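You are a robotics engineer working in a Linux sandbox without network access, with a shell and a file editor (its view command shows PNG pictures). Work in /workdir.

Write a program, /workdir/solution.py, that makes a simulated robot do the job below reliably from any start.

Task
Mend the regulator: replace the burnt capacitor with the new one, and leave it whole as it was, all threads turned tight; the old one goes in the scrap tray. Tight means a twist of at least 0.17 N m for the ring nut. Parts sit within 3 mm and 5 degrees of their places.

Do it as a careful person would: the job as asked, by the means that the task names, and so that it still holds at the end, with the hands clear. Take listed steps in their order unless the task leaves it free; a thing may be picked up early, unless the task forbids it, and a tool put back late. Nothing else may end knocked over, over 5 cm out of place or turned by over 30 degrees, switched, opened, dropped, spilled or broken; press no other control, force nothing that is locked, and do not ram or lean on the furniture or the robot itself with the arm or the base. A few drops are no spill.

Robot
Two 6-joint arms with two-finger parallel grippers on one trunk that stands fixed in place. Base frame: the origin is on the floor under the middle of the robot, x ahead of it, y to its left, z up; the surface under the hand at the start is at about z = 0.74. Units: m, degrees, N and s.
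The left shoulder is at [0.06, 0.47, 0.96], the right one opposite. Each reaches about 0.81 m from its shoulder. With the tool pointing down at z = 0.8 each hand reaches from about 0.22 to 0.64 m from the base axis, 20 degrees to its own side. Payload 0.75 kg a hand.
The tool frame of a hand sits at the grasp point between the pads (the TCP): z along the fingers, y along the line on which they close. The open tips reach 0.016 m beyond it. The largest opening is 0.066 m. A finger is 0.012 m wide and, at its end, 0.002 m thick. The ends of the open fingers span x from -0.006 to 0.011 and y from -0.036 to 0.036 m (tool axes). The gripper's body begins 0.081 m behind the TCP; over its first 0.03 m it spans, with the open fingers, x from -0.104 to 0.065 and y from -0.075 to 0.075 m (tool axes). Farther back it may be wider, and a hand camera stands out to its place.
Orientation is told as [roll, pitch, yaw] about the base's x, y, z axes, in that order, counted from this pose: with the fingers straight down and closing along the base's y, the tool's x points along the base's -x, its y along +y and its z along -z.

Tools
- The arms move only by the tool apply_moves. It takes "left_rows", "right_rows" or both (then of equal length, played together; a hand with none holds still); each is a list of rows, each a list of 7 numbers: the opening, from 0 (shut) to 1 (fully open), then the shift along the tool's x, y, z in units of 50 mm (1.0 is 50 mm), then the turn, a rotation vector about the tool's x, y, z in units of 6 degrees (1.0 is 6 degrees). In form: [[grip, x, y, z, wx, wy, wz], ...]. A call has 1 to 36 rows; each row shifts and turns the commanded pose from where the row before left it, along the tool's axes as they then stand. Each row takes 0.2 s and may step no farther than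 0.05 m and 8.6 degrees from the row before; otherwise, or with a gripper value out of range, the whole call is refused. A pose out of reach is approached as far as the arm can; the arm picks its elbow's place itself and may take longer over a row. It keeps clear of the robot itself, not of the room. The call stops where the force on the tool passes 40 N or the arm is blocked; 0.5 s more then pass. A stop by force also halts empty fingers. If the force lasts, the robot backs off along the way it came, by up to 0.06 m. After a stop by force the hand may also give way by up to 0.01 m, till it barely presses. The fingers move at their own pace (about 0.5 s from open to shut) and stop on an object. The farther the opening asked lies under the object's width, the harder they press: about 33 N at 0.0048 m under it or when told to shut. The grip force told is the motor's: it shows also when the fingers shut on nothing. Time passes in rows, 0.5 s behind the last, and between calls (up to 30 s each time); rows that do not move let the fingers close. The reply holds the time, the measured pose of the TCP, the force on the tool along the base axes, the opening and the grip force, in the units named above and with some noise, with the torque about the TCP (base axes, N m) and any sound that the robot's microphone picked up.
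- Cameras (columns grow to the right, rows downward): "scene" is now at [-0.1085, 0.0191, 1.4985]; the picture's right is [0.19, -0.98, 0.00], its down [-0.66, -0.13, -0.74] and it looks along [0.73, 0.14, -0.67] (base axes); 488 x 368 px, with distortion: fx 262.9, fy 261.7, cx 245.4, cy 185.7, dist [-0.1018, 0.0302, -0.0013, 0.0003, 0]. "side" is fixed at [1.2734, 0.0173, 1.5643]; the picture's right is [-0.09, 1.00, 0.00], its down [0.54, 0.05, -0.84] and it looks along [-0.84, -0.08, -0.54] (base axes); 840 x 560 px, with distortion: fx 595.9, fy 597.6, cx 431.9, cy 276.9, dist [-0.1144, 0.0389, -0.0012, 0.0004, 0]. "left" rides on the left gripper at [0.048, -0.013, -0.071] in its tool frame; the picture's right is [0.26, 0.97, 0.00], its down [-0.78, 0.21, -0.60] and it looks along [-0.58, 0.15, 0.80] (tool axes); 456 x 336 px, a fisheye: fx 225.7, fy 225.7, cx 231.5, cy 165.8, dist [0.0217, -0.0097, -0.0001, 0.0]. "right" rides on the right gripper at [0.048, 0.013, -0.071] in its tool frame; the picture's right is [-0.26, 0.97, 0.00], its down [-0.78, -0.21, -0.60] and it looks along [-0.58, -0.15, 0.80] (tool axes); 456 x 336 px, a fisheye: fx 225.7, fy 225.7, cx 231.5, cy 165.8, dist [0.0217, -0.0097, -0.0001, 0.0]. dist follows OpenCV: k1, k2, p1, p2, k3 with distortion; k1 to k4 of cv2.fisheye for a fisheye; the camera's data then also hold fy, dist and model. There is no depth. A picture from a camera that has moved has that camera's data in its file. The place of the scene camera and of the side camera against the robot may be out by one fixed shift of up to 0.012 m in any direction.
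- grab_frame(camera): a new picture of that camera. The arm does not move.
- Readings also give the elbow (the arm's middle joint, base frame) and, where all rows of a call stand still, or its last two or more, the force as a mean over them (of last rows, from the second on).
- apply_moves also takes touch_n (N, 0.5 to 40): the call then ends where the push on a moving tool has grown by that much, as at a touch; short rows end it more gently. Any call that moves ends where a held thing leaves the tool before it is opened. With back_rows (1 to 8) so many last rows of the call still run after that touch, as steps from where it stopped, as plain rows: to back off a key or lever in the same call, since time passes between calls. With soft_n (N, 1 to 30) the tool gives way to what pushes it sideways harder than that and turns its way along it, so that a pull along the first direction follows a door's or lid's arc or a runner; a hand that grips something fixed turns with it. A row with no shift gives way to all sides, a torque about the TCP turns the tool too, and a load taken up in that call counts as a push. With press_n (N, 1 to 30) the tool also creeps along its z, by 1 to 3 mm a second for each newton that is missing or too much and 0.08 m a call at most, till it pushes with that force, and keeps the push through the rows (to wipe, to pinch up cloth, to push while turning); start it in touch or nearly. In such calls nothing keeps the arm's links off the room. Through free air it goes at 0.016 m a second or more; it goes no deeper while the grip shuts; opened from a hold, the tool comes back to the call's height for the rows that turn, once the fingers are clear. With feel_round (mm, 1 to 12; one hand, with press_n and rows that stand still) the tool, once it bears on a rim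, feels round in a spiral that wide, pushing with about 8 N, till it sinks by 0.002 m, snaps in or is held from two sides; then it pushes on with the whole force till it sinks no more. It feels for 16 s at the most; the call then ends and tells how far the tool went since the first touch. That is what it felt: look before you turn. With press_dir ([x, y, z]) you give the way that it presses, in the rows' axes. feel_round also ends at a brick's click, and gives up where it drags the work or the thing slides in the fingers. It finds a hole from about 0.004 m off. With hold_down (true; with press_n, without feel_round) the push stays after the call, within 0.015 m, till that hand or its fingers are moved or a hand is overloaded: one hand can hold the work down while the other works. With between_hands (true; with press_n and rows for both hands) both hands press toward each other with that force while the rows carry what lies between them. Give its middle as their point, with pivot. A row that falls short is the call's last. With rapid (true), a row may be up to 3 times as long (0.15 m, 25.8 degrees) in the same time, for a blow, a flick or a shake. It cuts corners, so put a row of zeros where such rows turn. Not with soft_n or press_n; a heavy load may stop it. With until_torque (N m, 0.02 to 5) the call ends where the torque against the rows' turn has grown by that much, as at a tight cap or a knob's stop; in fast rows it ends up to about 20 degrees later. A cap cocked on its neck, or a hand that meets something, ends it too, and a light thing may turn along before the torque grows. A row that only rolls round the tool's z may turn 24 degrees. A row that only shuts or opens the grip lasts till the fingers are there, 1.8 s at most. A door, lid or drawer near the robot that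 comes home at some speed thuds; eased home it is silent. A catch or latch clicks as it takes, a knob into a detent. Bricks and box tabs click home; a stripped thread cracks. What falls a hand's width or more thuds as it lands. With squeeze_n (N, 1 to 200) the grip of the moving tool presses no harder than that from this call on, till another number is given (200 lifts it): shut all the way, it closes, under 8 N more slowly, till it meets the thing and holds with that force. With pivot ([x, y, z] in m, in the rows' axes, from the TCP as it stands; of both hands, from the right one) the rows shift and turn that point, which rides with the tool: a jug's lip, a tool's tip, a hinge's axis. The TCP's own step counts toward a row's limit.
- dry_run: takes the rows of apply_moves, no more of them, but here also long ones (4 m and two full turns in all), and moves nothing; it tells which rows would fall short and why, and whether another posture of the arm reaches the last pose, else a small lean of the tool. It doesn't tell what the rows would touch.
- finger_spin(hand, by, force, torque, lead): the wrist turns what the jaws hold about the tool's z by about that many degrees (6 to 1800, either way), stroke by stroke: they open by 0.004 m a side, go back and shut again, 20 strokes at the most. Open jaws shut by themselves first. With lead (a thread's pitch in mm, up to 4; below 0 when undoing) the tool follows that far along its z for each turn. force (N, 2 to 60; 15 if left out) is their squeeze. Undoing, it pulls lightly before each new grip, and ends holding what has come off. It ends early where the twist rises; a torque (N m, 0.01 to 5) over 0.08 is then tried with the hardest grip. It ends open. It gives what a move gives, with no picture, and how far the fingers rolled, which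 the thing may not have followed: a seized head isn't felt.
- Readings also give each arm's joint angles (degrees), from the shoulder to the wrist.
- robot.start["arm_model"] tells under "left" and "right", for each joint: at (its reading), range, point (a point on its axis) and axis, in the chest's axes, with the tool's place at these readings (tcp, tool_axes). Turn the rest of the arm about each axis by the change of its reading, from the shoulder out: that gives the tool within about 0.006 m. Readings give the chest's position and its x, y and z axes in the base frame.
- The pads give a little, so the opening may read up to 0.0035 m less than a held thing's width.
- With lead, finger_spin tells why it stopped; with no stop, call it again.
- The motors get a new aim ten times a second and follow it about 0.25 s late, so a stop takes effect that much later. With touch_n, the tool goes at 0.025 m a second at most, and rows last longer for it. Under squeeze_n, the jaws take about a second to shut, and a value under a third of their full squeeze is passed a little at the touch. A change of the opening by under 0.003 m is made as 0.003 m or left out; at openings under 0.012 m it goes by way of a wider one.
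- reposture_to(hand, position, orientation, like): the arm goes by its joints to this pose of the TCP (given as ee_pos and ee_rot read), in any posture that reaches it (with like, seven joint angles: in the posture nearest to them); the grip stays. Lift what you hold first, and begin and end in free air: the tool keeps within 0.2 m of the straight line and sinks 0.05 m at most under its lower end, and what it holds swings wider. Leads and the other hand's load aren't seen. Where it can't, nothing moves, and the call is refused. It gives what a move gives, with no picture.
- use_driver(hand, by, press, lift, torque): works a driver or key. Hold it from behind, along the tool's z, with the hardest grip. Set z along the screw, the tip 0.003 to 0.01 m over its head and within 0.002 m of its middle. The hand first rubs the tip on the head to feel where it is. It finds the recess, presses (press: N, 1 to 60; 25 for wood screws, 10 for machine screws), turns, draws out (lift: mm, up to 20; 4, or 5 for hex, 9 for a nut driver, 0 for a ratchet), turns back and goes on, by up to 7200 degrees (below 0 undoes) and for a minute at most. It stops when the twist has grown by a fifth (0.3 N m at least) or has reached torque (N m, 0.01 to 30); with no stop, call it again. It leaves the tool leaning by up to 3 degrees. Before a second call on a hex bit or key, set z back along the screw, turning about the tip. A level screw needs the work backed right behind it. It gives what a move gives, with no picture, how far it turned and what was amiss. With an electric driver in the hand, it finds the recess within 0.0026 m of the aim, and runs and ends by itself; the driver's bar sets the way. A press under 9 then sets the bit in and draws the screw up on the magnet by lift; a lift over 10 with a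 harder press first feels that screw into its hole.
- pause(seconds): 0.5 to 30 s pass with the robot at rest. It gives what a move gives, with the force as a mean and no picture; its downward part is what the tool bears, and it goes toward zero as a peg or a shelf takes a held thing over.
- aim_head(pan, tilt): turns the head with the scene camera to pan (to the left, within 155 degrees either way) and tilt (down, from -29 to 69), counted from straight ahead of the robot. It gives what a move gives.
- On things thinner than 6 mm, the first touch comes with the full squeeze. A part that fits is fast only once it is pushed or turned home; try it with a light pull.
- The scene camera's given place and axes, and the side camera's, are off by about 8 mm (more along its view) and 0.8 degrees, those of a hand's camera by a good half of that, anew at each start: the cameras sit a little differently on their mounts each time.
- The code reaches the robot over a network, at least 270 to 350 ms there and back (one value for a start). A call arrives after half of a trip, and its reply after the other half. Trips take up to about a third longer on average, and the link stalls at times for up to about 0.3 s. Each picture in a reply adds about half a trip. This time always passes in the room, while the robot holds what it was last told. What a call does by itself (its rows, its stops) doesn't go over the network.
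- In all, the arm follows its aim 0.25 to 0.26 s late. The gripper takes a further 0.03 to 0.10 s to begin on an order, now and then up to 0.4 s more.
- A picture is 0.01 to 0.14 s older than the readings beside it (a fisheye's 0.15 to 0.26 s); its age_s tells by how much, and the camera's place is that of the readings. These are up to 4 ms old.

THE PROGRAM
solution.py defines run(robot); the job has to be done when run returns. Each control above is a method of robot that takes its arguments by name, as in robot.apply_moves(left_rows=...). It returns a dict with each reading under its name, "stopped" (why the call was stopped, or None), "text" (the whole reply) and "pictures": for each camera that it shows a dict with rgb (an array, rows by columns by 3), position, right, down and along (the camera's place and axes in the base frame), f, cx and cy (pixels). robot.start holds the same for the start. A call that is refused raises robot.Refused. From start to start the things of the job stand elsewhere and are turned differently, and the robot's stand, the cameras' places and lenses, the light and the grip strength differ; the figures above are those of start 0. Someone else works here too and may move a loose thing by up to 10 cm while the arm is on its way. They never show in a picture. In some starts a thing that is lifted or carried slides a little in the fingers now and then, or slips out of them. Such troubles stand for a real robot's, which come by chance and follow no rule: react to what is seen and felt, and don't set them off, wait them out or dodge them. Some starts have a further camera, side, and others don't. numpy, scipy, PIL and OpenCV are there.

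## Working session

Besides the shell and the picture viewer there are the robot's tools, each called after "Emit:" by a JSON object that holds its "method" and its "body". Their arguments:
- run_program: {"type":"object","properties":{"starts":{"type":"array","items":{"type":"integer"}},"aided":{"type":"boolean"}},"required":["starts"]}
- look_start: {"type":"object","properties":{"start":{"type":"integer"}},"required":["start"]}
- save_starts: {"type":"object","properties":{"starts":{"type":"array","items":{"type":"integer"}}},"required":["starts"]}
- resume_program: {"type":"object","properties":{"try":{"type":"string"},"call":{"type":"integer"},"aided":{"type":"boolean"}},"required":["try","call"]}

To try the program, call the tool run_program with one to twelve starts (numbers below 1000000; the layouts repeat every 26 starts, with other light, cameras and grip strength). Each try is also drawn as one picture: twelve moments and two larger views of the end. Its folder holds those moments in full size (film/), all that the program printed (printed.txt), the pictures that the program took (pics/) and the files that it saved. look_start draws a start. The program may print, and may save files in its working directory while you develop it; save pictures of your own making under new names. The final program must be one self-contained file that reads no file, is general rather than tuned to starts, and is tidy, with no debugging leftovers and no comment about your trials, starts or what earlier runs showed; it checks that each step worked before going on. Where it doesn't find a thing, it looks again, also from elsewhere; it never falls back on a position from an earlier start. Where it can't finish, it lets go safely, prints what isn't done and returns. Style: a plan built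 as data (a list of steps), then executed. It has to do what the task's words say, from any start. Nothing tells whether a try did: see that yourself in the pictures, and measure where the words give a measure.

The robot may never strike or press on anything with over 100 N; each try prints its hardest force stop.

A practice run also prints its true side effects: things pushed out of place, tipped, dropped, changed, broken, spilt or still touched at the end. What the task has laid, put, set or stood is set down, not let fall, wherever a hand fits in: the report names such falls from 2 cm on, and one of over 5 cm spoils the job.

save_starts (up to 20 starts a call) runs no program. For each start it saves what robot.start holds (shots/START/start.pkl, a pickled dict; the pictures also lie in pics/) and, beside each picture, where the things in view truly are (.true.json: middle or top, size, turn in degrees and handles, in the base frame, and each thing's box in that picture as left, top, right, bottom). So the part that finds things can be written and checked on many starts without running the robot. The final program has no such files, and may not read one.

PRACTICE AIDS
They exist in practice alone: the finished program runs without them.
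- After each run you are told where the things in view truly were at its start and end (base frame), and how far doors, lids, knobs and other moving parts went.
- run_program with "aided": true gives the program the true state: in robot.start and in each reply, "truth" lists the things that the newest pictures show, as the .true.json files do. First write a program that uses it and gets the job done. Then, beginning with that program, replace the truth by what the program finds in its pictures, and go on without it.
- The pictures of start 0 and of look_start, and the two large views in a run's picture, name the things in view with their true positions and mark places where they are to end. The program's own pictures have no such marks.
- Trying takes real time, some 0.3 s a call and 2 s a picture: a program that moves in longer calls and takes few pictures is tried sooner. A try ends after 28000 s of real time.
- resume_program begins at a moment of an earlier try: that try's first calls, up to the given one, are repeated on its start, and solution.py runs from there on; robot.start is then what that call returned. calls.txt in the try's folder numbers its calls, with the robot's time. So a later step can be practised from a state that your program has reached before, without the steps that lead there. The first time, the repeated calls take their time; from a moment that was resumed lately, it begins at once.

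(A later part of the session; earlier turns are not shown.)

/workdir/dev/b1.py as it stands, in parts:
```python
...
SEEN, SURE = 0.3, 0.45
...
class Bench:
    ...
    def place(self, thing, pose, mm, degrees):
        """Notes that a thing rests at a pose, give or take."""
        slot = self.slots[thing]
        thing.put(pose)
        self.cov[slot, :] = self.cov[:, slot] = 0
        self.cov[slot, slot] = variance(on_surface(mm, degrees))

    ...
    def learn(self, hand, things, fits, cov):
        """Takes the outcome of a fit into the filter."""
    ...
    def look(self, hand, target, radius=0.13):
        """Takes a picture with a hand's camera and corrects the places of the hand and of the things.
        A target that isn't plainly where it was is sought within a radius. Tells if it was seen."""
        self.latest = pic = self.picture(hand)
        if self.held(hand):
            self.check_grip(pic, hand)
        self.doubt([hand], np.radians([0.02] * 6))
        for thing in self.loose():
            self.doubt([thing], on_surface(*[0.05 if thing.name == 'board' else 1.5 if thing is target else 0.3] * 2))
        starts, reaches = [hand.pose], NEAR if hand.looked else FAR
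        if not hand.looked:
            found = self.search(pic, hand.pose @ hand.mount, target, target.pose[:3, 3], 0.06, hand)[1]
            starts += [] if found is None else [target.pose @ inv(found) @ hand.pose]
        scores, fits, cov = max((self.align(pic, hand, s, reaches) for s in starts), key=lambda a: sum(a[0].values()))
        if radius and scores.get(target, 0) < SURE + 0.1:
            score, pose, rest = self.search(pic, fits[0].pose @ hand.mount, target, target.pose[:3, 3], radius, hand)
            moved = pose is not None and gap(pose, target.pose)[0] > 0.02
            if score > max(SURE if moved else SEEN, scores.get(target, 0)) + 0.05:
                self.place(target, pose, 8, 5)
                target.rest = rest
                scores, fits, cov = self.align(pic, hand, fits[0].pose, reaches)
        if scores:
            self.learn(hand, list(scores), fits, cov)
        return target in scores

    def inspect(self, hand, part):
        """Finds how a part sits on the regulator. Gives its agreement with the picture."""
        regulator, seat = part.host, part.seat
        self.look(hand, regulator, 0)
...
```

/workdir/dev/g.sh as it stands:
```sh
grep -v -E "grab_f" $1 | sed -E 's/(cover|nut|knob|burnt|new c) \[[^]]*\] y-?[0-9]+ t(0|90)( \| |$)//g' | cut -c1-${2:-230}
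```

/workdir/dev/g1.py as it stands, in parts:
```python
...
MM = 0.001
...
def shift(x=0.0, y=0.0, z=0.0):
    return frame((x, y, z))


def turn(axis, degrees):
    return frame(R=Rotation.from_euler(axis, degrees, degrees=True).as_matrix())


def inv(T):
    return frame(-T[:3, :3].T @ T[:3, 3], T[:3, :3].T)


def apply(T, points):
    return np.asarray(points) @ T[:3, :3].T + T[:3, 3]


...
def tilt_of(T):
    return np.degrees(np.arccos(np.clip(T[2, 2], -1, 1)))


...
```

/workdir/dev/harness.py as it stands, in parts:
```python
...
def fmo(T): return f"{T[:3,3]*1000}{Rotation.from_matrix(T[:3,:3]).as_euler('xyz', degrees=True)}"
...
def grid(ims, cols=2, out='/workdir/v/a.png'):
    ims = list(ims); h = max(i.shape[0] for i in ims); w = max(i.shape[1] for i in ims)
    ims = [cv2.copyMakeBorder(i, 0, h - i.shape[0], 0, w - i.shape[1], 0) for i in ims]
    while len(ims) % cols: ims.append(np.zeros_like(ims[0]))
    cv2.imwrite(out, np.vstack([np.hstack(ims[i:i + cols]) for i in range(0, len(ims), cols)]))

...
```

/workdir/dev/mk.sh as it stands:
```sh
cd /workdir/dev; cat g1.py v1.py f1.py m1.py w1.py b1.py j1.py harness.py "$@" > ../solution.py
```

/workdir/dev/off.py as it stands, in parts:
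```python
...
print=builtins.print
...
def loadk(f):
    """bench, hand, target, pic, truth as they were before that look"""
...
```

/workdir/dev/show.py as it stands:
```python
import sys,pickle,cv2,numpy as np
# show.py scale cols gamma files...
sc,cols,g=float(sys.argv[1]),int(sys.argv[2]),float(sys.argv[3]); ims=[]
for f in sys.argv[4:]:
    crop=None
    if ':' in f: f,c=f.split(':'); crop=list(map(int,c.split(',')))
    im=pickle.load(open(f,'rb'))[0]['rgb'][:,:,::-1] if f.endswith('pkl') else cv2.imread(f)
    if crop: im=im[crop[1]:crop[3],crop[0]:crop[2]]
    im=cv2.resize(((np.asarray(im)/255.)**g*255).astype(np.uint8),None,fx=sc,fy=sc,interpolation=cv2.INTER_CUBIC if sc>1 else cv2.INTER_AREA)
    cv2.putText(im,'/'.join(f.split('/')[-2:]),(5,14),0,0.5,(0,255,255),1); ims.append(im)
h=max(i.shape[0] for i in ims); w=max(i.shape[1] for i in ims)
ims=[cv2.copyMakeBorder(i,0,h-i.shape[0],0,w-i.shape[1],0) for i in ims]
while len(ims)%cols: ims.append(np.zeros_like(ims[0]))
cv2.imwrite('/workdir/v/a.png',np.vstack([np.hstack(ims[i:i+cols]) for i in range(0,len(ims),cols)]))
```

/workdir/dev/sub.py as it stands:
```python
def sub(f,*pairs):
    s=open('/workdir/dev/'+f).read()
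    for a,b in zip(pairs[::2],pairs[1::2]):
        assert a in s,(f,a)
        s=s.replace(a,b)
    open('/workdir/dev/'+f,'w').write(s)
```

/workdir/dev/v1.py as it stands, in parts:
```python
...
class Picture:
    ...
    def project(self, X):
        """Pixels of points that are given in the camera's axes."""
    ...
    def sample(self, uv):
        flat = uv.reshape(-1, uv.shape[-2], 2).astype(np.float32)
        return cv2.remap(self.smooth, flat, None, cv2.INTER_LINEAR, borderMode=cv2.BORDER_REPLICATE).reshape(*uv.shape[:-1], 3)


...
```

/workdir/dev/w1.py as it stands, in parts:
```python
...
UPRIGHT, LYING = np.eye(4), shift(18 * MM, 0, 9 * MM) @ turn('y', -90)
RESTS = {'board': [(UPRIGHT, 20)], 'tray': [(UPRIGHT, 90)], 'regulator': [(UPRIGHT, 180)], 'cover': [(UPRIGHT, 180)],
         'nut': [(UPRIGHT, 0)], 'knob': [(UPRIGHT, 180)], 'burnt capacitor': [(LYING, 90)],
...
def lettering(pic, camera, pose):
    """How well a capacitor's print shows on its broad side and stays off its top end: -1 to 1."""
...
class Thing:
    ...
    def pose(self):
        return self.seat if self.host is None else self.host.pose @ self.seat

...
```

View /workdir/v/a.png

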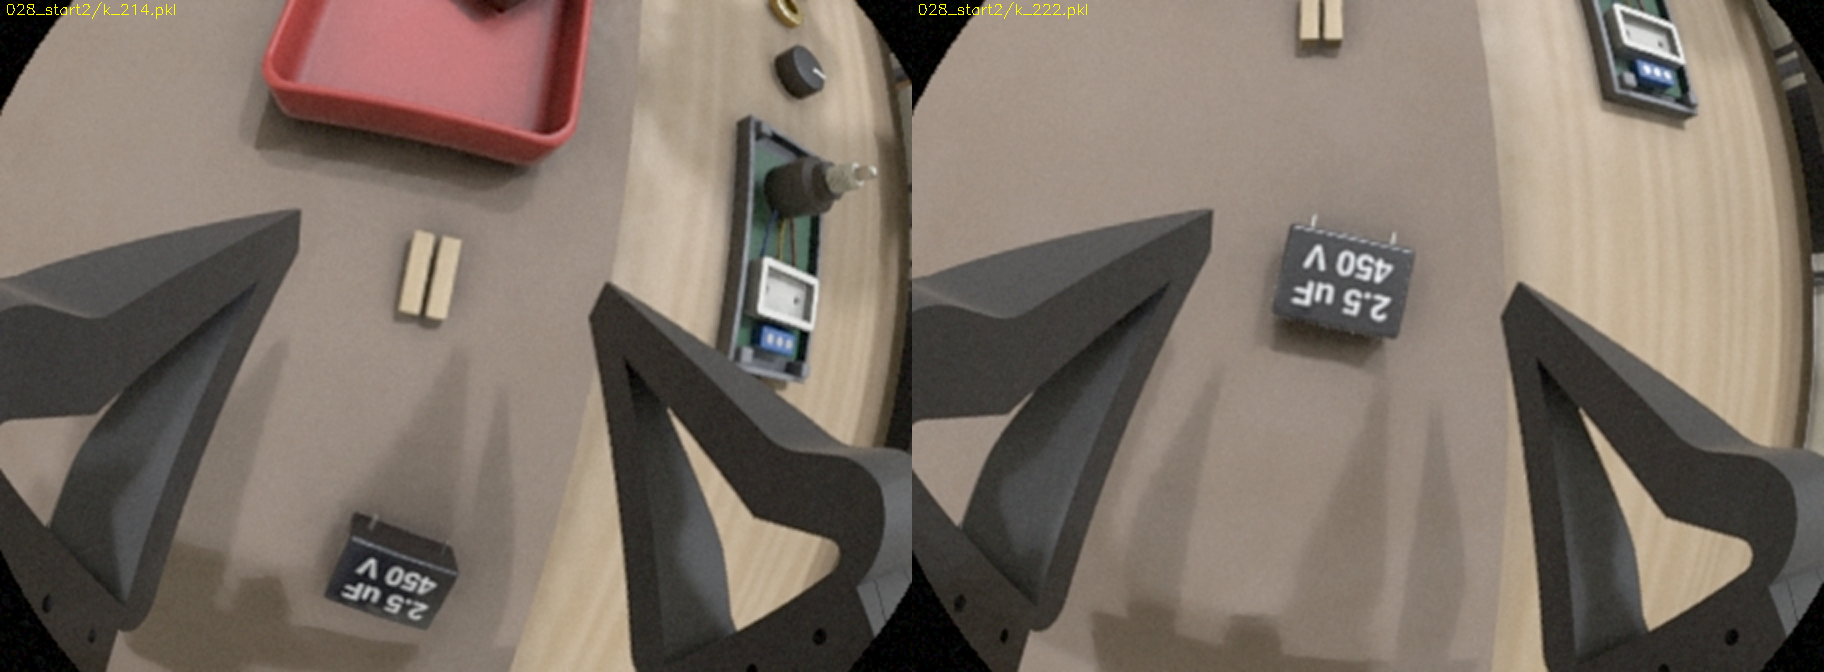

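```bash
cd /workdir/dev; cat > e7.py <<'E'
from sub import sub
sub('b1.py',"if radius and scores.get(target, 0) < SURE + 0.1:","if radius and scores.get(target, 0) < SURE + (-0.07 if target.name in ('regulator', 'board', 'tray') else 0.1):",
"""            self.learn(hand, list(scores), fits, cov)
        return target in scores""","""            self.learn(hand, list(scores), fits, cov)
        if target in scores and target.name == 'new capacitor' and tilt_of(target.rest) > 45:
            camera, other = hand.pose @ hand.mount, target.pose @ END_FOR_END
            if lettering(pic, camera, other) > lettering(pic, camera, target.pose) + 0.15:
                self.place(target, other, 2, 2)
        return target in scores""")
sub('w1.py',"RESTS = {","END_FOR_END = shift(z=36 * MM) @ turn('x', 180)\nRESTS = {")
E
python e7.py; cat > t33.py <<'E'
exec(open('/workdir/dev/off.py').read())
ims=[]
for f in sys.argv[1:]:
    b,hand,target,pic,tp=loadk(f); ok=b.look(hand,target); cam=hand.pose@hand.mount
    print(f[-9:],ok,fmo(target.pose),lettering(pic,cam,target.pose),lettering(pic,cam,target.pose@END_FOR_END))
    g=np.mgrid[35:-3:-0.2,-22:22:0.2]; P=np.stack([9+0*g[0],g[1],g[0]],-1)*MM
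    if apply(inv(target.pose),cam[:3,3])[0]<0: P[...,0]*=-1
    ims.append(pic.sample(pic.project(apply(inv(cam)@target.pose,P)))[...,::-1].astype(np.uint8))
grid(ims,5)
E
python t33.py ../runs/028_start2/k_21[468].pkl ../runs/028_start2/k_22[02].pkl
```

```text
k_214.pkl True [475.6 134.3 773. ][ 176.9  -90.  -101.1] 0.3714701 0.0011358857
k_216.pkl True [466.2 100.3 773. ][140.6 -90.  114.6] 0.9642949 -0.3237843
k_218.pkl True [466.6 100.2 773. ][153.4 -90.  101.6] 0.95194066 -0.31941617
k_220.pkl True [466.4 100.4 773. ][145.4 -90.  109.7] 0.9489112 -0.32224554
k_222.pkl True [466.5  99.9 773. ][157.3 -90.   97.8] 0.87322325 -0.28654534
```

View /workdir/v/a.png

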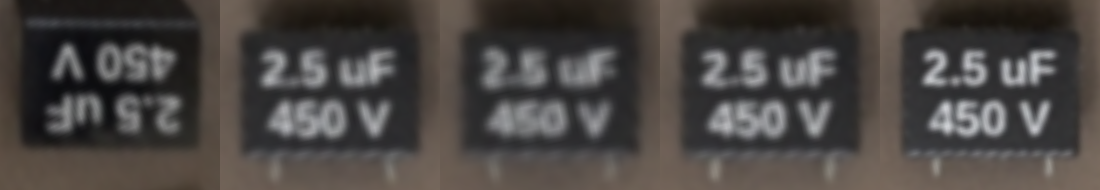

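```bash
cd /workdir; sh dev/mk.sh; python -c "import ast;ast.parse(open('solution.py').read())"
```

```text
(no output)
```

Emit:
{"method": "run_program", "body": {"starts": [1,2,8], "aided": true}}

```text
start 1: the program ran to its end; ended at 972 s after 518 calls; force stops 0; side effects: none; picture: runs/029_start1/film.png
truly, at the start (base frame, m): regulator cover middle [0.442, 0.015, 0.79], turned -90.0 degrees; new capacitor middle [0.427, -0.125, 0.781], turned -90.0 degrees; ring nut middle [0.442, -0.015, 0.81], turned -90.0 degrees; speed knob middle [0.442, -0.015, 0.825], turned -90.0 degrees; scrap tray top [0.442, -0.22, 0.768], turned -90.0 degrees; scrap tray middle [0.442, -0.22, 0.776], turned -90.0 degrees; regulator base middle [0.442, 0.015, 0.795], turned -90.0 degrees; brown job board middle [0.527, 0.015, 0.755], turned -90.0 degrees
truly, at the end (base frame, m): regulator cover middle [0.443, 0.015, 0.79], turned -90.0 degrees; new capacitor middle [0.443, 0.037, 0.785], turned -90.0 degrees; ring nut middle [0.443, -0.015, 0.81], turned 2.0 degrees; speed knob middle [0.443, -0.015, 0.825], turned -89.0 degrees; burnt capacitor middle [0.428, -0.241, 0.777], turned -31.0 degrees; scrap tray top [0.442, -0.22, 0.768], turned -90.0 degrees; scrap tray middle [0.442, -0.22, 0.776], turned -90.0 degrees; regulator base middle [0.443, 0.015, 0.795], turned -90.0 degrees
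#460 refit knob: the knob has been moved
#518 The regulator is mended.

start 2: the program ran to its end; ended at 997 s after 510 calls; force stops 0; side effects: none; picture: runs/029_start2/film.png
truly, at the start (base frame, m): regulator cover middle [0.492, 0.165, 0.79], turned -90.0 degrees; new capacitor middle [0.477, 0.025, 0.781], turned -90.0 degrees; ring nut middle [0.492, 0.135, 0.81], turned -90.0 degrees; speed knob middle [0.492, 0.135, 0.825], turned -90.0 degrees; scrap tray top [0.492, -0.07, 0.768], turned -90.0 degrees; scrap tray middle [0.492, -0.07, 0.776], turned -90.0 degrees; regulator base middle [0.492, 0.165, 0.795], turned -90.0 degrees; brown job board middle [0.577, 0.165, 0.755], turned -90.0 degrees
truly, at the end (base frame, m): regulator cover middle [0.492, 0.165, 0.79], turned -90.0 degrees; new capacitor middle [0.492, 0.186, 0.785], turned -90.0 degrees; speed knob middle [0.492, 0.134, 0.825], turned -91.0 degrees; burnt capacitor middle [0.479, -0.089, 0.777], turned -44.0 degrees; scrap tray top [0.492, -0.07, 0.768], turned -90.0 degrees; regulator base middle [0.492, 0.164, 0.795], turned -90.0 degrees; scrap tray middle [0.492, -0.07, 0.776], turned -90.0 degrees; brown job board middle [0.577, 0.165, 0.755], turned -90.0 degrees
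#510 The regulator is mended.

start 8: the program ran to its end; ended at 176 s after 55 calls; force stops 0; side effects: regulator base was pushed out of place; picture: runs/029_start8/film.png
truly, at the start (base frame, m): regulator cover middle [0.542, 0.165, 0.79], turned -90.0 degrees; new capacitor middle [0.527, 0.025, 0.781], turned -90.0 degrees; speed knob middle [0.542, 0.135, 0.825], turned -90.0 degrees; scrap tray top [0.542, -0.07, 0.768], turned -90.0 degrees; scrap tray middle [0.542, -0.07, 0.776], turned -90.0 degrees; regulator base middle [0.542, 0.165, 0.795], turned -90.0 degrees; brown job board middle [0.627, 0.165, 0.755], turned -90.0 degrees
truly, at the end (base frame, m): regulator cover middle [0.313, -0.02, 0.766], turned -91.0 degrees; new capacitor middle [0.527, 0.025, 0.781], turned -90.0 degrees; ring nut middle [0.313, -0.05, 0.786], turned -91.0 degrees; speed knob middle [0.313, -0.05, 0.801], turned -91.0 degrees; scrap tray top [0.542, -0.07, 0.768], turned -90.0 degrees; regulator base middle [0.313, -0.02, 0.771], turned -91.0 degrees; scrap tray middle [0.542, -0.07, 0.776], turned -90.0 degrees
#24 bring: the board is not where it was
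#28 bring: the board is not where it was
#32 bring: the board is not where it was
#36 bring: the board is not where it was
#40 bring: the board is not where it was
#44 bring: the board is not where it was
#48 bring: the board is not where it was
#55 Not done: bring, remove knob, remove nut, remove cover, remove burnt capacitor, refit new capacitor, refit cover, refit nut, refit knob, replace, withdraw
```

```bash
cd /workdir; sh dev/g.sh runs/029_start8/dbg.txt | head -60; python dev/show.py 0.8 2 0.8 runs/029_start8/l_0{12,14,24,27}.jpg 2>&1 | tail -1; ls runs/029_start8/l_*
```

```text
===== survey ()
#1 apply_ t=2.0 R6 [349.1 -49.4 999.7][-0.8  0.5  0.2] F[ -8.  -10.8  -4.9] T[ 27 -31  -2] w66.0 g0   
#2 apply_ t=5.8 R15 [ 297.9 -319.8  982.3][  0.4   0.2 -44.9] F[8.4 5.5 2.5] T[-27  24   4] w66.0 g0   
#3 apply_ t=7.8 L6 [ 328.1  259.8 1122.9][ 0.5  0.6 -0.2] F[-8.5  6.3 -7.4] T[-18 -35   0] w66.0 g0   
#4 apply_ t=11.6 L15 [297.7 378.7 983.8][-0.4  0.2 44.6] F[ 8.3 -3.5  2.8] T[ 4 32 -6] w66.0 g0   
#5 aim_he t=13.0 pan=12 tilt=50  
     T: cover seat[0 0 0] y0 t0 | knob seat[0 0 0] y0 t0 | regul [542 165 764] y-90 t0
     search board [637.  162.1 740. ][  0.    0.  -90.5] 0.7  0.5s
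     search regulator [556.  163.8 764. ][  0.    0.  -90.2] 0.69  1.9s
     search tray [548.8 -72.  764. ][  0.    0.  -90.5] 0.75  0.3s
     search new capacitor [535.5  22.9 764. ][  0.    0.  -89.7] 0.82  1.8s
== checkpoint 6 survey
===== bring ()
#7 apply_ t=22.4 L17 [559.1 190.3 888.2][ 0.  24.7 90. ] F[-15.5   6.3  -0.8] T[  4 -35   8] w66.0 g0   
     T: cover seat[0 0 0] y0 t0 | knob seat[0 0 0] y0 t0 | regul [542 165 764] y-90 t0
     search regulator [540.4 162.7 764. ][  0.    0.  -87.2] 0.78  6.0s
     look left regulator True {'board': 0.63, 'regul': 0.79} eps [ 0.1 -0.  -0.1 -0.  -0.  -0. ] rel [ 0.7 13.7 -2.3  1.9  0.6 -2.9] err [3.4 1.2 0.4]
#9 apply_ t=32.5 L7 [545.3 168.5 849.4][ 0.3 25.  90.7] F[2.1 0.4 4.5] T[ 16  29 -17] w66.0 g0   
     T: cover seat[0 0 0] y0 t0 | knob seat[0 0 0] y0 t0 | regul [542 165 764] y-90 t0
     look left regulator True {'board': 0.71, 'regul': 0.89} eps [-0.   0.   0.   0.1 -0.  -0. ] rel [-0.  -0.2  0.2  0.   0.2 -0.1] err [3.5 1.5 0.4]
#11 apply_ t=35.2 L4 [544.9 172.2 845.6][ 0.2 24.8 90.4] F[ 5.1 -2.1  2.3] T[ 18  30 -15] w66.0 g0   
#12 apply_ t=36.9 L4 [545.1 171.2 845.4][ 0.  25.2 90.3] F[12.9 -5.1 -1.6] T[ 18  24 -22] w66.0 g0   
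#13 apply_ t=38.5 L4 [546.6 170.6 847.3][-0.2 25.3 90.5] F[ 6.3 -2.5 -3.9] T[-4 11 -3] w66.0 g0   
#14 apply_ t=40.1 L4 [546.4 172.9 847.4][-0.2 24.5 90.4] F[ 5.8 -2.6 -2.9] T[-9 -7  7] w66.0 g0   
#15 apply_ t=41.7 L4 [545.1 172.  846.5][ 0.2 24.9 90.7] F[-0.1  0.7  2.2] T[13 14 -9] w66.0 g0   
#16 apply_ t=44.3 L9 [544.6 171.9 795.4][ 0.3 24.8 90.7] F[ 2.2 -0.7  4.6] T[ 13  28 -18] w66.0 g0   
#17 apply_ t=45.9 L4 [546.5 169.9 796.2][ 0.  25.2 90.3] F[-2.3  0.6  2.9] T[ 19  30 -23] w66.0 g0   
#18 apply_ t=47.5 L4 [544.2 171.3 793.5][ 0.  25.1 90.2] F[13.4 -5.1 -5.9] T[ 2  5 -2] w66.0 g0   
#19 apply_ t=49.1 L4 [546.4 170.2 798.3][-0.1 25.1 90.1] F[-1.3  0.2 -5.7] T[-17 -28  22] w66.0 g0   
#20 apply_ t=50.7 L4 [544.6 171.5 795.8][ 0.2 24.9 90.5] F[14.4 -5.9 -4.7] T[  4  36 -11] w66.0 g0   
#21 apply_ t=52.4 L1 [544.5 171.8 795.9][ 0.  24.9 90.7] F[14.9 -6.6 -0.4] T[  2  38 -17] w56.7 g33   
#22 apply_ t=54.6 L7 [545.7 171.7 817.1][-0.8 25.  89.9] F[  4.5  -2.1 -10.1] T[ -2 -32  11] w56.7 g33   
#23 apply_ t=58.6 L16 [313.3 -13.1 790.3][ 0.6 23.5 90.5] F[ 0.5 -0.6  3. ] T[ 31  20 -11] w56.7 g33   
     T: cover seat[ 0  0 -1] y0 t1 | knob seat[1 0 0] y0 t1 | regul [309 -17 756] y-90 t1
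     grip regulator 0.63 moved [-0.3 -0.1 -0.2  0.2 -0.1 -0. ] seat [-9.  -0.1 30.9]
     search board None 0.0  1.5s
     look left board False {} eps [-0.  -0.1  0.1  0.  -0.  -0. ] rel [0. 0. 0. 0. 0. 0.] err [ 3.5 -1.1  0.3]
!!!! bring: the board is not where it was
== checkpoint 24 trouble
#25 apply_ t=67.6 L29 [517.1 226.1 866. ][ -1.   -0.2 -27.6] F[-14.5   6.9  -3.4] T[-23 -28   9] w56.7 g33   
     T: cover seat[-2  0 -1] y0 t25 | knob seat[10  0  1] y0 t25 | regul [511 225 810] y152 t25
     grip regulator 0.6 moved [-0.1 -0.  -0.   0.2 -0.2 -0. ] seat [-9.1 -0.1 30.8]
     look left board True {'board': 0.51} eps [ 0.3 -0.2 -0.3 -0.1  0.  -0.1] rel [ 0.6  0.7 -0.6  0.1 -0.2 -0.2] err [ 3.6 -0.6  0.6]
#27 apply_ t=75.2 L29 [311.   -8.8 786.1][ 1.2 23.8 89.7] F[-2.5  5.3  2.4] T[-1  0 -1] w56.7 g33   
     T: cover seat[ 0  0 -1] y0 t2 | knob seat[1 0 0] y0 t2 | regul [307 -12 752] y-91 t2
     grip regulator 0.64 moved [ 0.1 -0.   0.  -0.1  0.2 -0. ] seat [-9.  -0.1 30.9]
     search board None 0.0  1.7s
     look left board False {} eps [ 0.4 -0.3 -0.2 -0.  -0.  -0. ] rel [0. 0. 0. 0. 0. 0.] err [ 3.6 -0.6  0.6]
!!!! bring: the board is not where it was
== checkpoint 28 trouble
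#29 apply_ t=84.4 L29 [516.7 227.2 867.6][ -0.5   0.1 -27.5] F[-14.3   7.6  -2.5] T[ -2 -25  -3] w56.7 g33   
     T: cover seat[-2  0 -1] y0 t24 | knob seat[10  0  1] y0 t24 | regul [510 227 813] y152 t24
     grip regulator 0.6 moved [-0.2 -0.  -0.1  0.2 -0.3 -0. ] seat [-9.2 -0.1 30.8]
     look left board True {'board': 0.49} eps [ 0.2 -0.1 -0.2 -0.1  0.  -0. ] rel [ 0.1 -0.1  0.1  0.  -0.   0. ] err [ 3.6 -0.5  0.7]
#31 apply_ t=92.0 L29 [313.4 -12.  792.2][ 0.6 24.5 90.1] F[ 1.2 -0.3  2.3] T[ 26  21 -17] w56.7 g33   
     T: cover seat[0 0 0] y0 t1 | knob seat[0 1 1] y0 t1 | regul [309 -16 758] y-91 t1
     grip regulator 0.64 moved [ 0.2  0.   0.1 -0.1  0.3 -0. ] seat [-9.  -0.1 30.9]
     search board None 0.0  1.5s
     look left board False {} eps [ 0.2 -0.1 -0.1 -0.   0.   0. ] rel [0. 0. 0. 0. 0. 0.] err [ 3.6 -0.5  0.7]
!!!! bring: the board is not where it was
TypeError: unsupported operand type(s) for /: 'NoneType' and 'float'
runs/029_start8/l_008.jpg
runs/029_start8/l_010.jpg
runs/029_start8/l_024.jpg
runs/029_start8/l_026.jpg
runs/029_start8/l_028.jpg
runs/029_start8/l_030.jpg
runs/029_start8/l_032.jpg
runs/029_start8/l_034.jpg
runs/029_start8/l_036.jpg
runs/029_start8/l_038.jpg
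runs/029_start8/l_040.jpg
runs/029_start8/l_042.jpg
runs/029_start8/l_044.jpg
runs/029_start8/l_046.jpg
runs/029_start8/l_048.jpg
```

```bash
cd /workdir; grep -E "look|=====|!!!!|search|inspect|grip " runs/029_start1/dbg.txt | cut -c1-260
```

```text
===== survey ()
     search board [521.7  29.1 740. ][  0.    0.  -89.6] 0.64  0.6s
     search regulator [445.4  25.8 764. ][  0.    0.  -89.9] 0.68  3.1s
     search tray [ 447.1 -211.8  764. ][  0.    0.  -89.2] 0.66  0.4s
     search new capacitor [ 430.3 -115.2  764. ][  0.    0.  -91.9] 0.74  2.4s
===== bring ()
     search regulator [441.3  13.  764. ][  0.    0.  -90.3] 0.76  6.1s
     look left regulator True {'board': 0.58, 'regul': 0.76} eps [-0.   0.1 -0.1 -0.  -0.   0. ] rel [-13.2   4.4  -1.9  -0.4  -0.1   0.4] err [ 0.4 -1.1  0.6]
     look left regulator True {'board': 0.62, 'regul': 0.91} eps [ 0.1  0.1 -0.  -0.  -0.1 -0. ] rel [-0.4  0.4 -0.1  0.1  0.  -0.1] err [ 0.2 -1.4  0.5]
     grip regulator 0.67 moved [-0.5  0.1 -0.4 -0.1 -0.2  0. ] seat [-10.4   0.1  30.4]
     look left board True {'board': 0.41} eps [ 0.2  0.   0.   0.  -0.  -0. ] rel [ 1.   0.6  0.1  0.   0.1 -0. ] err [-0.1 -2.9  0.1]
===== remove ('knob',)
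     look left regulator True {'board': 0.55, 'regul': 0.76, 'new c': 0.56} eps [ 0.4  0.  -0.6 -0.2 -0.  -0.1] rel [ 0.1 -0.5 -0.7  0.1 -0.3 -0.1] err [-0.9 -0.6  0.2]
     search regulator [315.5 -17.  740. ][  0.    0.  -90.8] 0.83  5.3s
     look right regulator True {'board': 0.8, 'tray': 0.47, 'regul': 0.87} eps [-0.3  0.3 -0.1 -0.2 -0.1 -0. ] rel [ 1.1 -0.2 -2.6  1.5 -2.1  1.2] err [-0.3 -2.4  0.3]
     look right regulator True {'board': 0.85, 'regul': 0.77} eps [-0.1  0.  -0.4 -0.1 -0.  -0. ] rel [ 0.2 -0.  -0.7  0.1 -0.1 -0.2] err [-0.4 -2.4  0.5]
     grip knob 0.75 moved [ 0.7 -0.1  0.1  0.   1.4 -0. ] seat [ 1.6 -0.1 19.2]
     look right regulator True {'board': 0.46, 'regul': 0.75} eps [ 0.2  0.2 -0.4 -0.  -0.   0. ] rel [-0.7  1.2 -0.3 -0.   0.1  0.3] err [-0.  -3.   0.3]
===== remove ('nut',)
     look left regulator True {'board': 0.68, 'regul': 0.76, 'knob': 0.75, 'new c': 0.42} eps [ 0.5 -0.2 -0.1 -0.  -0.1  0. ] rel [0.9 0.3 0.3 0.  0.1 0.3] err [-0.2 -2.   0. ]
     look right regulator True {'board': 0.85, 'regul': 0.74, 'knob': 0.7} eps [-0.4  0.3 -0.3 -0.1  0.1  0.1] rel [-0.6 -0.9 -0.2 -0.2 -0.   0.2] err [ 0.  -2.3 -0.1]
     look right regulator True {'board': 0.84, 'regul': 0.75, 'knob': 0.71} eps [-0.5  0.1 -0.1 -0.1  0.   0. ] rel [ 0.3 -0.1  0.3  0.   0.   0. ] err [-0.1 -2.2 -0.1]
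     look right regulator True {'board': 0.63, 'tray': 0.68, 'regul': 0.64, 'knob': 0.61} eps [-0.4  0.6 -0.1  0.1 -0.1 -0.1] rel [-1.2  0.8  0.1  0.3  0.2  0.3] err [-0.9 -1.6 -0.5]
     look right regulator True {'board': 0.63, 'tray': 0.71, 'regul': 0.68, 'knob': 0.63} eps [-0.3  0.5  0.2  0.1 -0.  -0.1] rel [-1.7 -0.9  0.4 -0.1 -0.  -0.6] err [-1.2 -2.2  0.1]
     look right regulator True {'board': 0.64, 'tray': 0.71, 'regul': 0.68, 'knob': 0.62} eps [-0.2  0.3 -0.   0.1 -0.1 -0.1] rel [-1.3  0.  -0.2  0.1  0.   0. ] err [-0.2 -1.5  0.1]
     look right regulator True {'board': 0.63, 'tray': 0.7, 'regul': 0.67, 'knob': 0.62} eps [-0.3  0.2 -0.4  0.1 -0.1 -0.1] rel [-1.3  1.7 -0.4  0.1 -0.   0.8] err [-0.5 -1.8  0.3]
     look right regulator True {'board': 0.6, 'tray': 0.75, 'regul': 0.67, 'knob': 0.65} eps [-0.2  0.4  0.   0.1 -0.  -0.1] rel [-2.1 -0.2  0.4 -0.1 -0.  -0. ] err [-0.4 -1.6 -0.6]
     grip nut 0.43 moved [-0.2 -0.1  0.2 -0.  -0.5 -0. ] seat [ 0.4 -0.1 18.5]
     look right regulator True {'board': 0.47, 'tray': 0.39, 'regul': 0.64, 'knob': 0.71, 'new c': 0.43} eps [-0.5  0.2 -0.2 -0.1 -0.   0.1] rel [-0.4 -0.2 -0.2  0.  -0.2  0.3] err [-0.5 -1.1  0.3]
===== remove ('cover',)
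     look right regulator True {'board': 0.86, 'regul': 0.64, 'nut': 0.76, 'knob': 0.64} eps [ 0.1  0.3 -0.4 -0.2  0.   0.1] rel [-0.4  0.6 -0.4 -0.1 -0.1  0. ] err [-0.7 -1.3  0.3]
     look right regulator True {'board': 0.81, 'regul': 0.57, 'nut': 0.82, 'knob': 0.73} eps [ 0.2  0.1 -0.4 -0.1  0.1  0.1] rel [ 0.5  0.3  0.  -0.   0.  -0.1] err [-0.9 -1.   0.3]
     grip cover 0.77 moved [ 1.4 -0.  -0.6 -0.1  0.2  0. ] seat [ 1.3 -0.  31.6]
     look right regulator False {'board': 0.77} eps [-0.3 -0.  -0.  -0.1  0.   0.1] rel [ 0.2 -0.6  0.3  0.   0.   0.1] err [-1.9 -4.  -0.7]
===== remove ('burnt capacitor',)
     look left regulator True {'board': 0.66, 'regul': 0.48, 'knob': 0.76} eps [ 0.4 -0.4  0.2  0.1 -0.1 -0.1] rel [ 3.2 -1.3  0.5  0.1  0.1 -0.1] err [-0.6 -1.2 -0.7]
     look right regulator True {'board': 0.76, 'regul': 0.59, 'nut': 0.85, 'knob': 0.65} eps [ 1.3 -0.5  0.3 -0.2 -0.2 -0.2] rel [ 1.5  2.6  0.3  0.4 -0.2 -0.4] err [-0.9 -1.4 -0.8]
     look right regulator True {'board': 0.8, 'regul': 0.65, 'knob': 0.61} eps [ 0.9 -0.4 -0.3 -0.  -0.3 -0.1] rel [ 0.8  0.1 -0.7  0.2  0.2 -0.3] err [-0.8 -1.1 -0.4]
     grip burnt capacitor 0.76 moved [-1.   0.   0.8  0.  -0.1 -0. ] seat [-9.7  0.  34.1]
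     look right regulator False {'board': 0.63, 'knob': 0.62} eps [ 1.  -0.   0.1 -0.  -0.  -0.1] rel [-0.3  0.3  0.5 -0.2  0.   0. ] err [3.2 5.8 0.6]
     grip burnt capacitor 0.79 moved [-0.3 -0.   0.4 -0.  -0.2 -0. ] seat [-10.    0.   34.5]
     look right tray True {'board': 0.53, 'tray': 0.78, 'regul': 0.62, 'nut': 0.73, 'knob': 0.83, 'new c': 0.69} eps [ 0.8 -1.   0.5  0.1 -0.  -0.3] rel [3.  1.  0.6 0.  0.2 0. ] err [-0.  -2.9 -0.6]
===== refit ('new capacitor',)
     search new capacitor [ 425.4 -129.   764. ][  0.    0.  -90.4] 0.43 lying 4.8s
     look right new capacitor True {'board': 0.34, 'tray': 0.68, 'regul': 0.64, 'cover': 0.36, 'knob': 0.81, 'new c': 0.41} eps [-0.3 -0.7  1.  -0.1 -0.2 -0.4] rel [-0.  -1.3  0.7  0.3 -0.1 -0.8] err [-0.4 -2.9 -0.2]
     look right new capacitor True {'board': 0.42, 'tray': 0.67, 'regul': 0.62, 'new c': 0.61} eps [ 0.1  0.   0.5 -0.1 -0.1 -0.1] rel [-0.1  0.2 -0.4 -0.  -0.   0.3] err [-0.2 -2.1 -0.3]
     grip new capacitor 0.69 moved [-0.   0.1  1.1  0.1 -0.9  0. ] seat [-9.5  0.1 34.5]
     look right regulator True {'board': 0.64, 'regul': 0.61, 'nut': 0.95, 'knob': 0.64} eps [ 0.1 -0.6 -0.9 -0.2 -0.1 -0.1] rel [ 1.3  0.1 -1.9 -0.1 -0.2  0.1] err [-0.6 -1.5  0.2]
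     grip new capacitor 0.36 moved [-0.1  0.   0.4  0.  -0.4 -0. ] seat [-9.6  0.1 34.9]
     look right regulator True {'board': 0.59, 'regul': 0.69, 'knob': 0.56} eps [ 0.3  0.1 -1.   0.1 -0.2 -0. ] rel [ 0.5  0.2 -0.2  0.2  0.3 -0.2] err [-0.3 -0.2  0.5]
     look right regulator True {'board': 0.61, 'regul': 0.6, 'nut': 0.86, 'knob': 0.64} eps [ 0.1  0.3 -0.6 -0.1 -0.1  0. ] rel [-1.7  0.9  0.2 -0.1 -0.2  0.5] err [-0.4 -1.1 -0. ]
     inspect new capacitor 0.64 [ 0.1 -0.8  2.   0.1  0.  -0.3]
===== refit ('cover',)
     look right cover True {'board': 0.8, 'tray': 0.72, 'cover': 0.86} eps [-0.6 -0.6  0.5 -0.1  0.1 -0. ] rel [ 1.7 -2.2  0.7 -0.2 -0.1 -0.1] err [-0.  -2.8 -0.4]
     look right cover True {'board': 0.74, 'cover': 0.88} eps [-0.2 -0.8  0.7 -0.1 -0.1 -0.1] rel [ 0.4  0.3  0.1  0.2  0.  -0.1] err [-0.  -2.7 -0.4]
     look left regulator True {'board': 0.67, 'regul': 0.51, 'knob': 0.85} eps [ 0.9 -0.2 -0.   0.  -0.   0.1] rel [ 0.3  1.1 -0.  -0.  -0.1  0.3] err [-0.3 -0.8  0. ]
     look left regulator True {'board': 0.6, 'regul': 0.43} eps [ 0.3  0.   0.1 -0.  -0.1  0.1] rel [-0.3 -0.2  0.2  0.1 -0.1 -0.2] err [-0.  -0.9  0.3]
     look left regulator True {'board': 0.63, 'regul': 0.5, 'cover': 0.37} eps [ 0.4 -0.1  0.4 -0.  -0.  -0.1] rel [-0.2  0.3  0.3 -0.  -0.  -0.3] err [ 0.3 -1.3  0.4]
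     look left regulator True {'board': 0.52, 'regul': 0.37, 'cover': 0.46} eps [ 0.  -0.   0.2 -0.  -0.   0.1] rel [ 0.2 -0.3 -0.1 -0.  -0.   0. ] err [-0.6 -1.1  0.6]
     look right regulator True {'board': 0.83, 'regul': 0.63, 'nut': 0.75, 'knob': 0.65} eps [-0.7 -0.2 -0.2 -0.1  0.1  0.1] rel [ 2.  -3.3 -1.5 -0.3 -0.1  0.4] err [-0.6 -2.5  0.5]
     inspect cover 0.78 [-0. -0.  0. -0.  0. -0.]
===== refit ('nut',)
     look right nut True {'board': 0.86, 'tray': 0.42, 'nut': 0.76, 'knob': 0.83} eps [-0.2 -0.5  0.7 -0.1  0.1  0. ] rel [ 0.3  0.3  0.8 -0.   0.  -0.1] err [ -0.7  -2.7 -28.9]
     look right nut True {'board': 0.71, 'tray': 0.48, 'nut': 0.73, 'knob': 0.88} eps [-0.2 -0.5  0.7  0.   0.1  0. ] rel [-0.1 -0.   0.1 -0.   0.1  0. ] err [ -0.8  -2.9 -28.9]
     look left regulator True {'board': 0.66, 'regul': 0.54, 'knob': 0.71} eps [ 0.  -0.2 -0.4 -0.  -0.  -0.1] rel [ 0.6 -0.1 -0.7  0.   0.1 -0.2] err [-0.4 -1.8  0.5]
     grip nut 0.44 moved [ 0.2 -0.   1.1 -0.   0.3  0. ] seat [ 1.1 -0.  19.1]
     look right regulator True {'board': 0.61, 'tray': 0.63, 'regul': 0.5, 'knob': 0.72} eps [-1.1  1.6  0.2 -0.1 -0.1  0.1] rel [-2.4 -0.8 -0.7  0.2 -0.1  0. ] err [-0.8 -1.7  0.4]
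     grip nut 0.41 moved [ 0.1 -0.1 -0.2 -0.1 -0.2  0. ] seat [ 1.2 -0.2 18.8]
     look right regulator True {'board': 0.58, 'tray': 0.7, 'regul': 0.54, 'knob': 0.67} eps [-0.8  1.   0.1 -0.1 -0.1  0.1] rel [ 0.4  0.3 -0.   0.1  0.  -0.1] err [-0.9 -1.7  0.5]
     look right regulator True {'board': 0.58, 'tray': 0.7, 'regul': 0.7, 'knob': 0.65} eps [-0.1  0.9 -0.1 -0.1 -0.1  0.2] rel [-0.3  0.5 -0.2 -0.  -0.   0.3] err [-0.6 -1.2  0.3]
     look right regulator True {'board': 0.58, 'tray': 0.72, 'regul': 0.67, 'knob': 0.65} eps [-0.2  0.8  0.  -0.2 -0.   0.1] rel [ 0.   0.3  0.1 -0.1 -0.   0.3] err [-0.8 -1.2 -0.1]
     look right regulator True {'board': 0.59, 'tray': 0.72, 'regul': 0.66, 'knob': 0.63} eps [ 0.2  1.1 -0.1 -0.1 -0.2  0.1] rel [-1.3  0.6 -0.1  0.2  0.1  0.4] err [-1.  -2.  -0.4]
     look right regulator True {'board': 0.57, 'tray': 0.71, 'regul': 0.67, 'knob': 0.64} eps [ 0.1  0.3  0.1 -0.2 -0.   0.1] rel [ 0.2  0.2  0.2 -0.1 -0.1  0.2] err [-1.  -1.6  0.3]
     look right regulator True {'board': 0.61, 'tray': 0.71, 'regul': 0.68, 'knob': 0.63} eps [ 0.2  0.6  0.  -0.1  0.   0.1] rel [ 0.1 -0.5 -0.1 -0.   0.  -2.5] err [-0.7 -1.2 -0.1]
     look right regulator True {'board': 0.54, 'regul': 0.6, 'knob': 0.69} eps [ 0.2  0.4  0.3 -0.1  0.1 -0. ] rel [ 0.1  1.8  0.2 -0.1  0.1  1.5] err [-0.6 -2.1  0.3]
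     inspect nut 0.52 [-0.   0.1 -1.2 -0.  -0.   2.1]
===== refit ('knob',)
     look right knob True {'board': 0.66, 'tray': 0.71, 'regul': 0.63, 'knob': 0.83} eps [-0.2 -1.2  0.8 -0.1 -0.1 -0.3] rel [ 2.7  0.2  0.6  0.2 -0.1  0.2] err [-1.5 -2.6  0.9]
     search knob [ 221.8 -110.1  740. ][  0.    0.  -76.6] 0.75  8.1s
     look right knob True {'board': 0.51, 'regul': 0.68, 'knob': 0.74} eps [ 0.6 -0.7  0.1  0.  -0.  -0.1] rel [ 51.   64.6  -0.9  -0.    0.1 -13.2] err [-1.5 -2.  -1.7]
!!!! refit knob: the knob has been moved
     look right knob True {'board': 0.86, 'regul': 0.71, 'knob': 0.88} eps [ 0.2 -0.5 -0.5 -0.1 -0.  -0.1] rel [ 0.  -1.1 -0.7 -0.  -0.1 -1. ] err [-1.2 -1.8 -0.7]
     look right knob True {'regul': 0.68, 'knob': 0.83} eps [ 0.3 -0.3 -0.5 -0.1 -0.1 -0.1] rel [ 0.   0.1 -0.1  0.  -0.  -0.8] err [-1.2 -1.7  0.1]
     grip knob 0.73 moved [ 0.8 -0.2 -0.   0.   2.2 -0. ] seat [-1.4 -0.2 26. ]
     look right regulator True {'board': 0.72, 'regul': 0.81} eps [-0.1 -0.  -0.2 -0.1 -0.   0. ] rel [-0.5 -0.8  0.4 -0.1  0.   0.1] err [-0.8 -2.3  0.3]
     grip knob 0.8 moved [ 0.3 -0.   0.2  0.   1.9 -0. ] seat [-1.1 -0.2 26.2]
     look right regulator True {'board': 0.44, 'tray': 0.37, 'regul': 0.68} eps [ 0.  -0.1  0.2 -0.2 -0.2  0.1] rel [ 0.   0.1  0.4  0.2 -0.1 -0.1] err [-0.9 -2.3  0.5]
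     look right regulator True {'board': 0.95, 'regul': 0.81} eps [ 0.1  0.7 -0.  -0.1  0.   0.1] rel [-2.4 -0.2 -0.3 -0.2  0.   0.2] err [-0.6 -1.9  0.3]
     inspect knob 0.73 [ 0.1 -0.1 -0.5 -0.  -0.1  2.1]
===== replace ()
     look left regulator True {'board': 0.5, 'regul': 0.84} eps [-0.1  0.3 -0.6  0.1 -0.   0. ] rel [-1.1 -0.4 -0.3  0.   0.   0.1] err [-0.2 -2.4  0.3]
     look left regulator True {'board': 0.49, 'regul': 0.88} eps [-0.2 -0.  -0.4  0.1 -0.  -0. ] rel [ 0.4 -0.1  0.1 -0.1  0.  -0. ] err [-0.3 -2.3  0.2]
     grip regulator 0.62 moved [ 0.3  0.2  0.  -0.3  0.1  0.1] seat [-8.6  0.2 31. ]
     look left board True {'board': 0.63} eps [-0.5 -0.   0.3  0.1  0.1  0.1] rel [-0.  -0.3  0.8 -0.1  0.   0.2] err [-0.4 -2.6  0.1]
===== withdraw ()
!!!! The regulator is mended.
```

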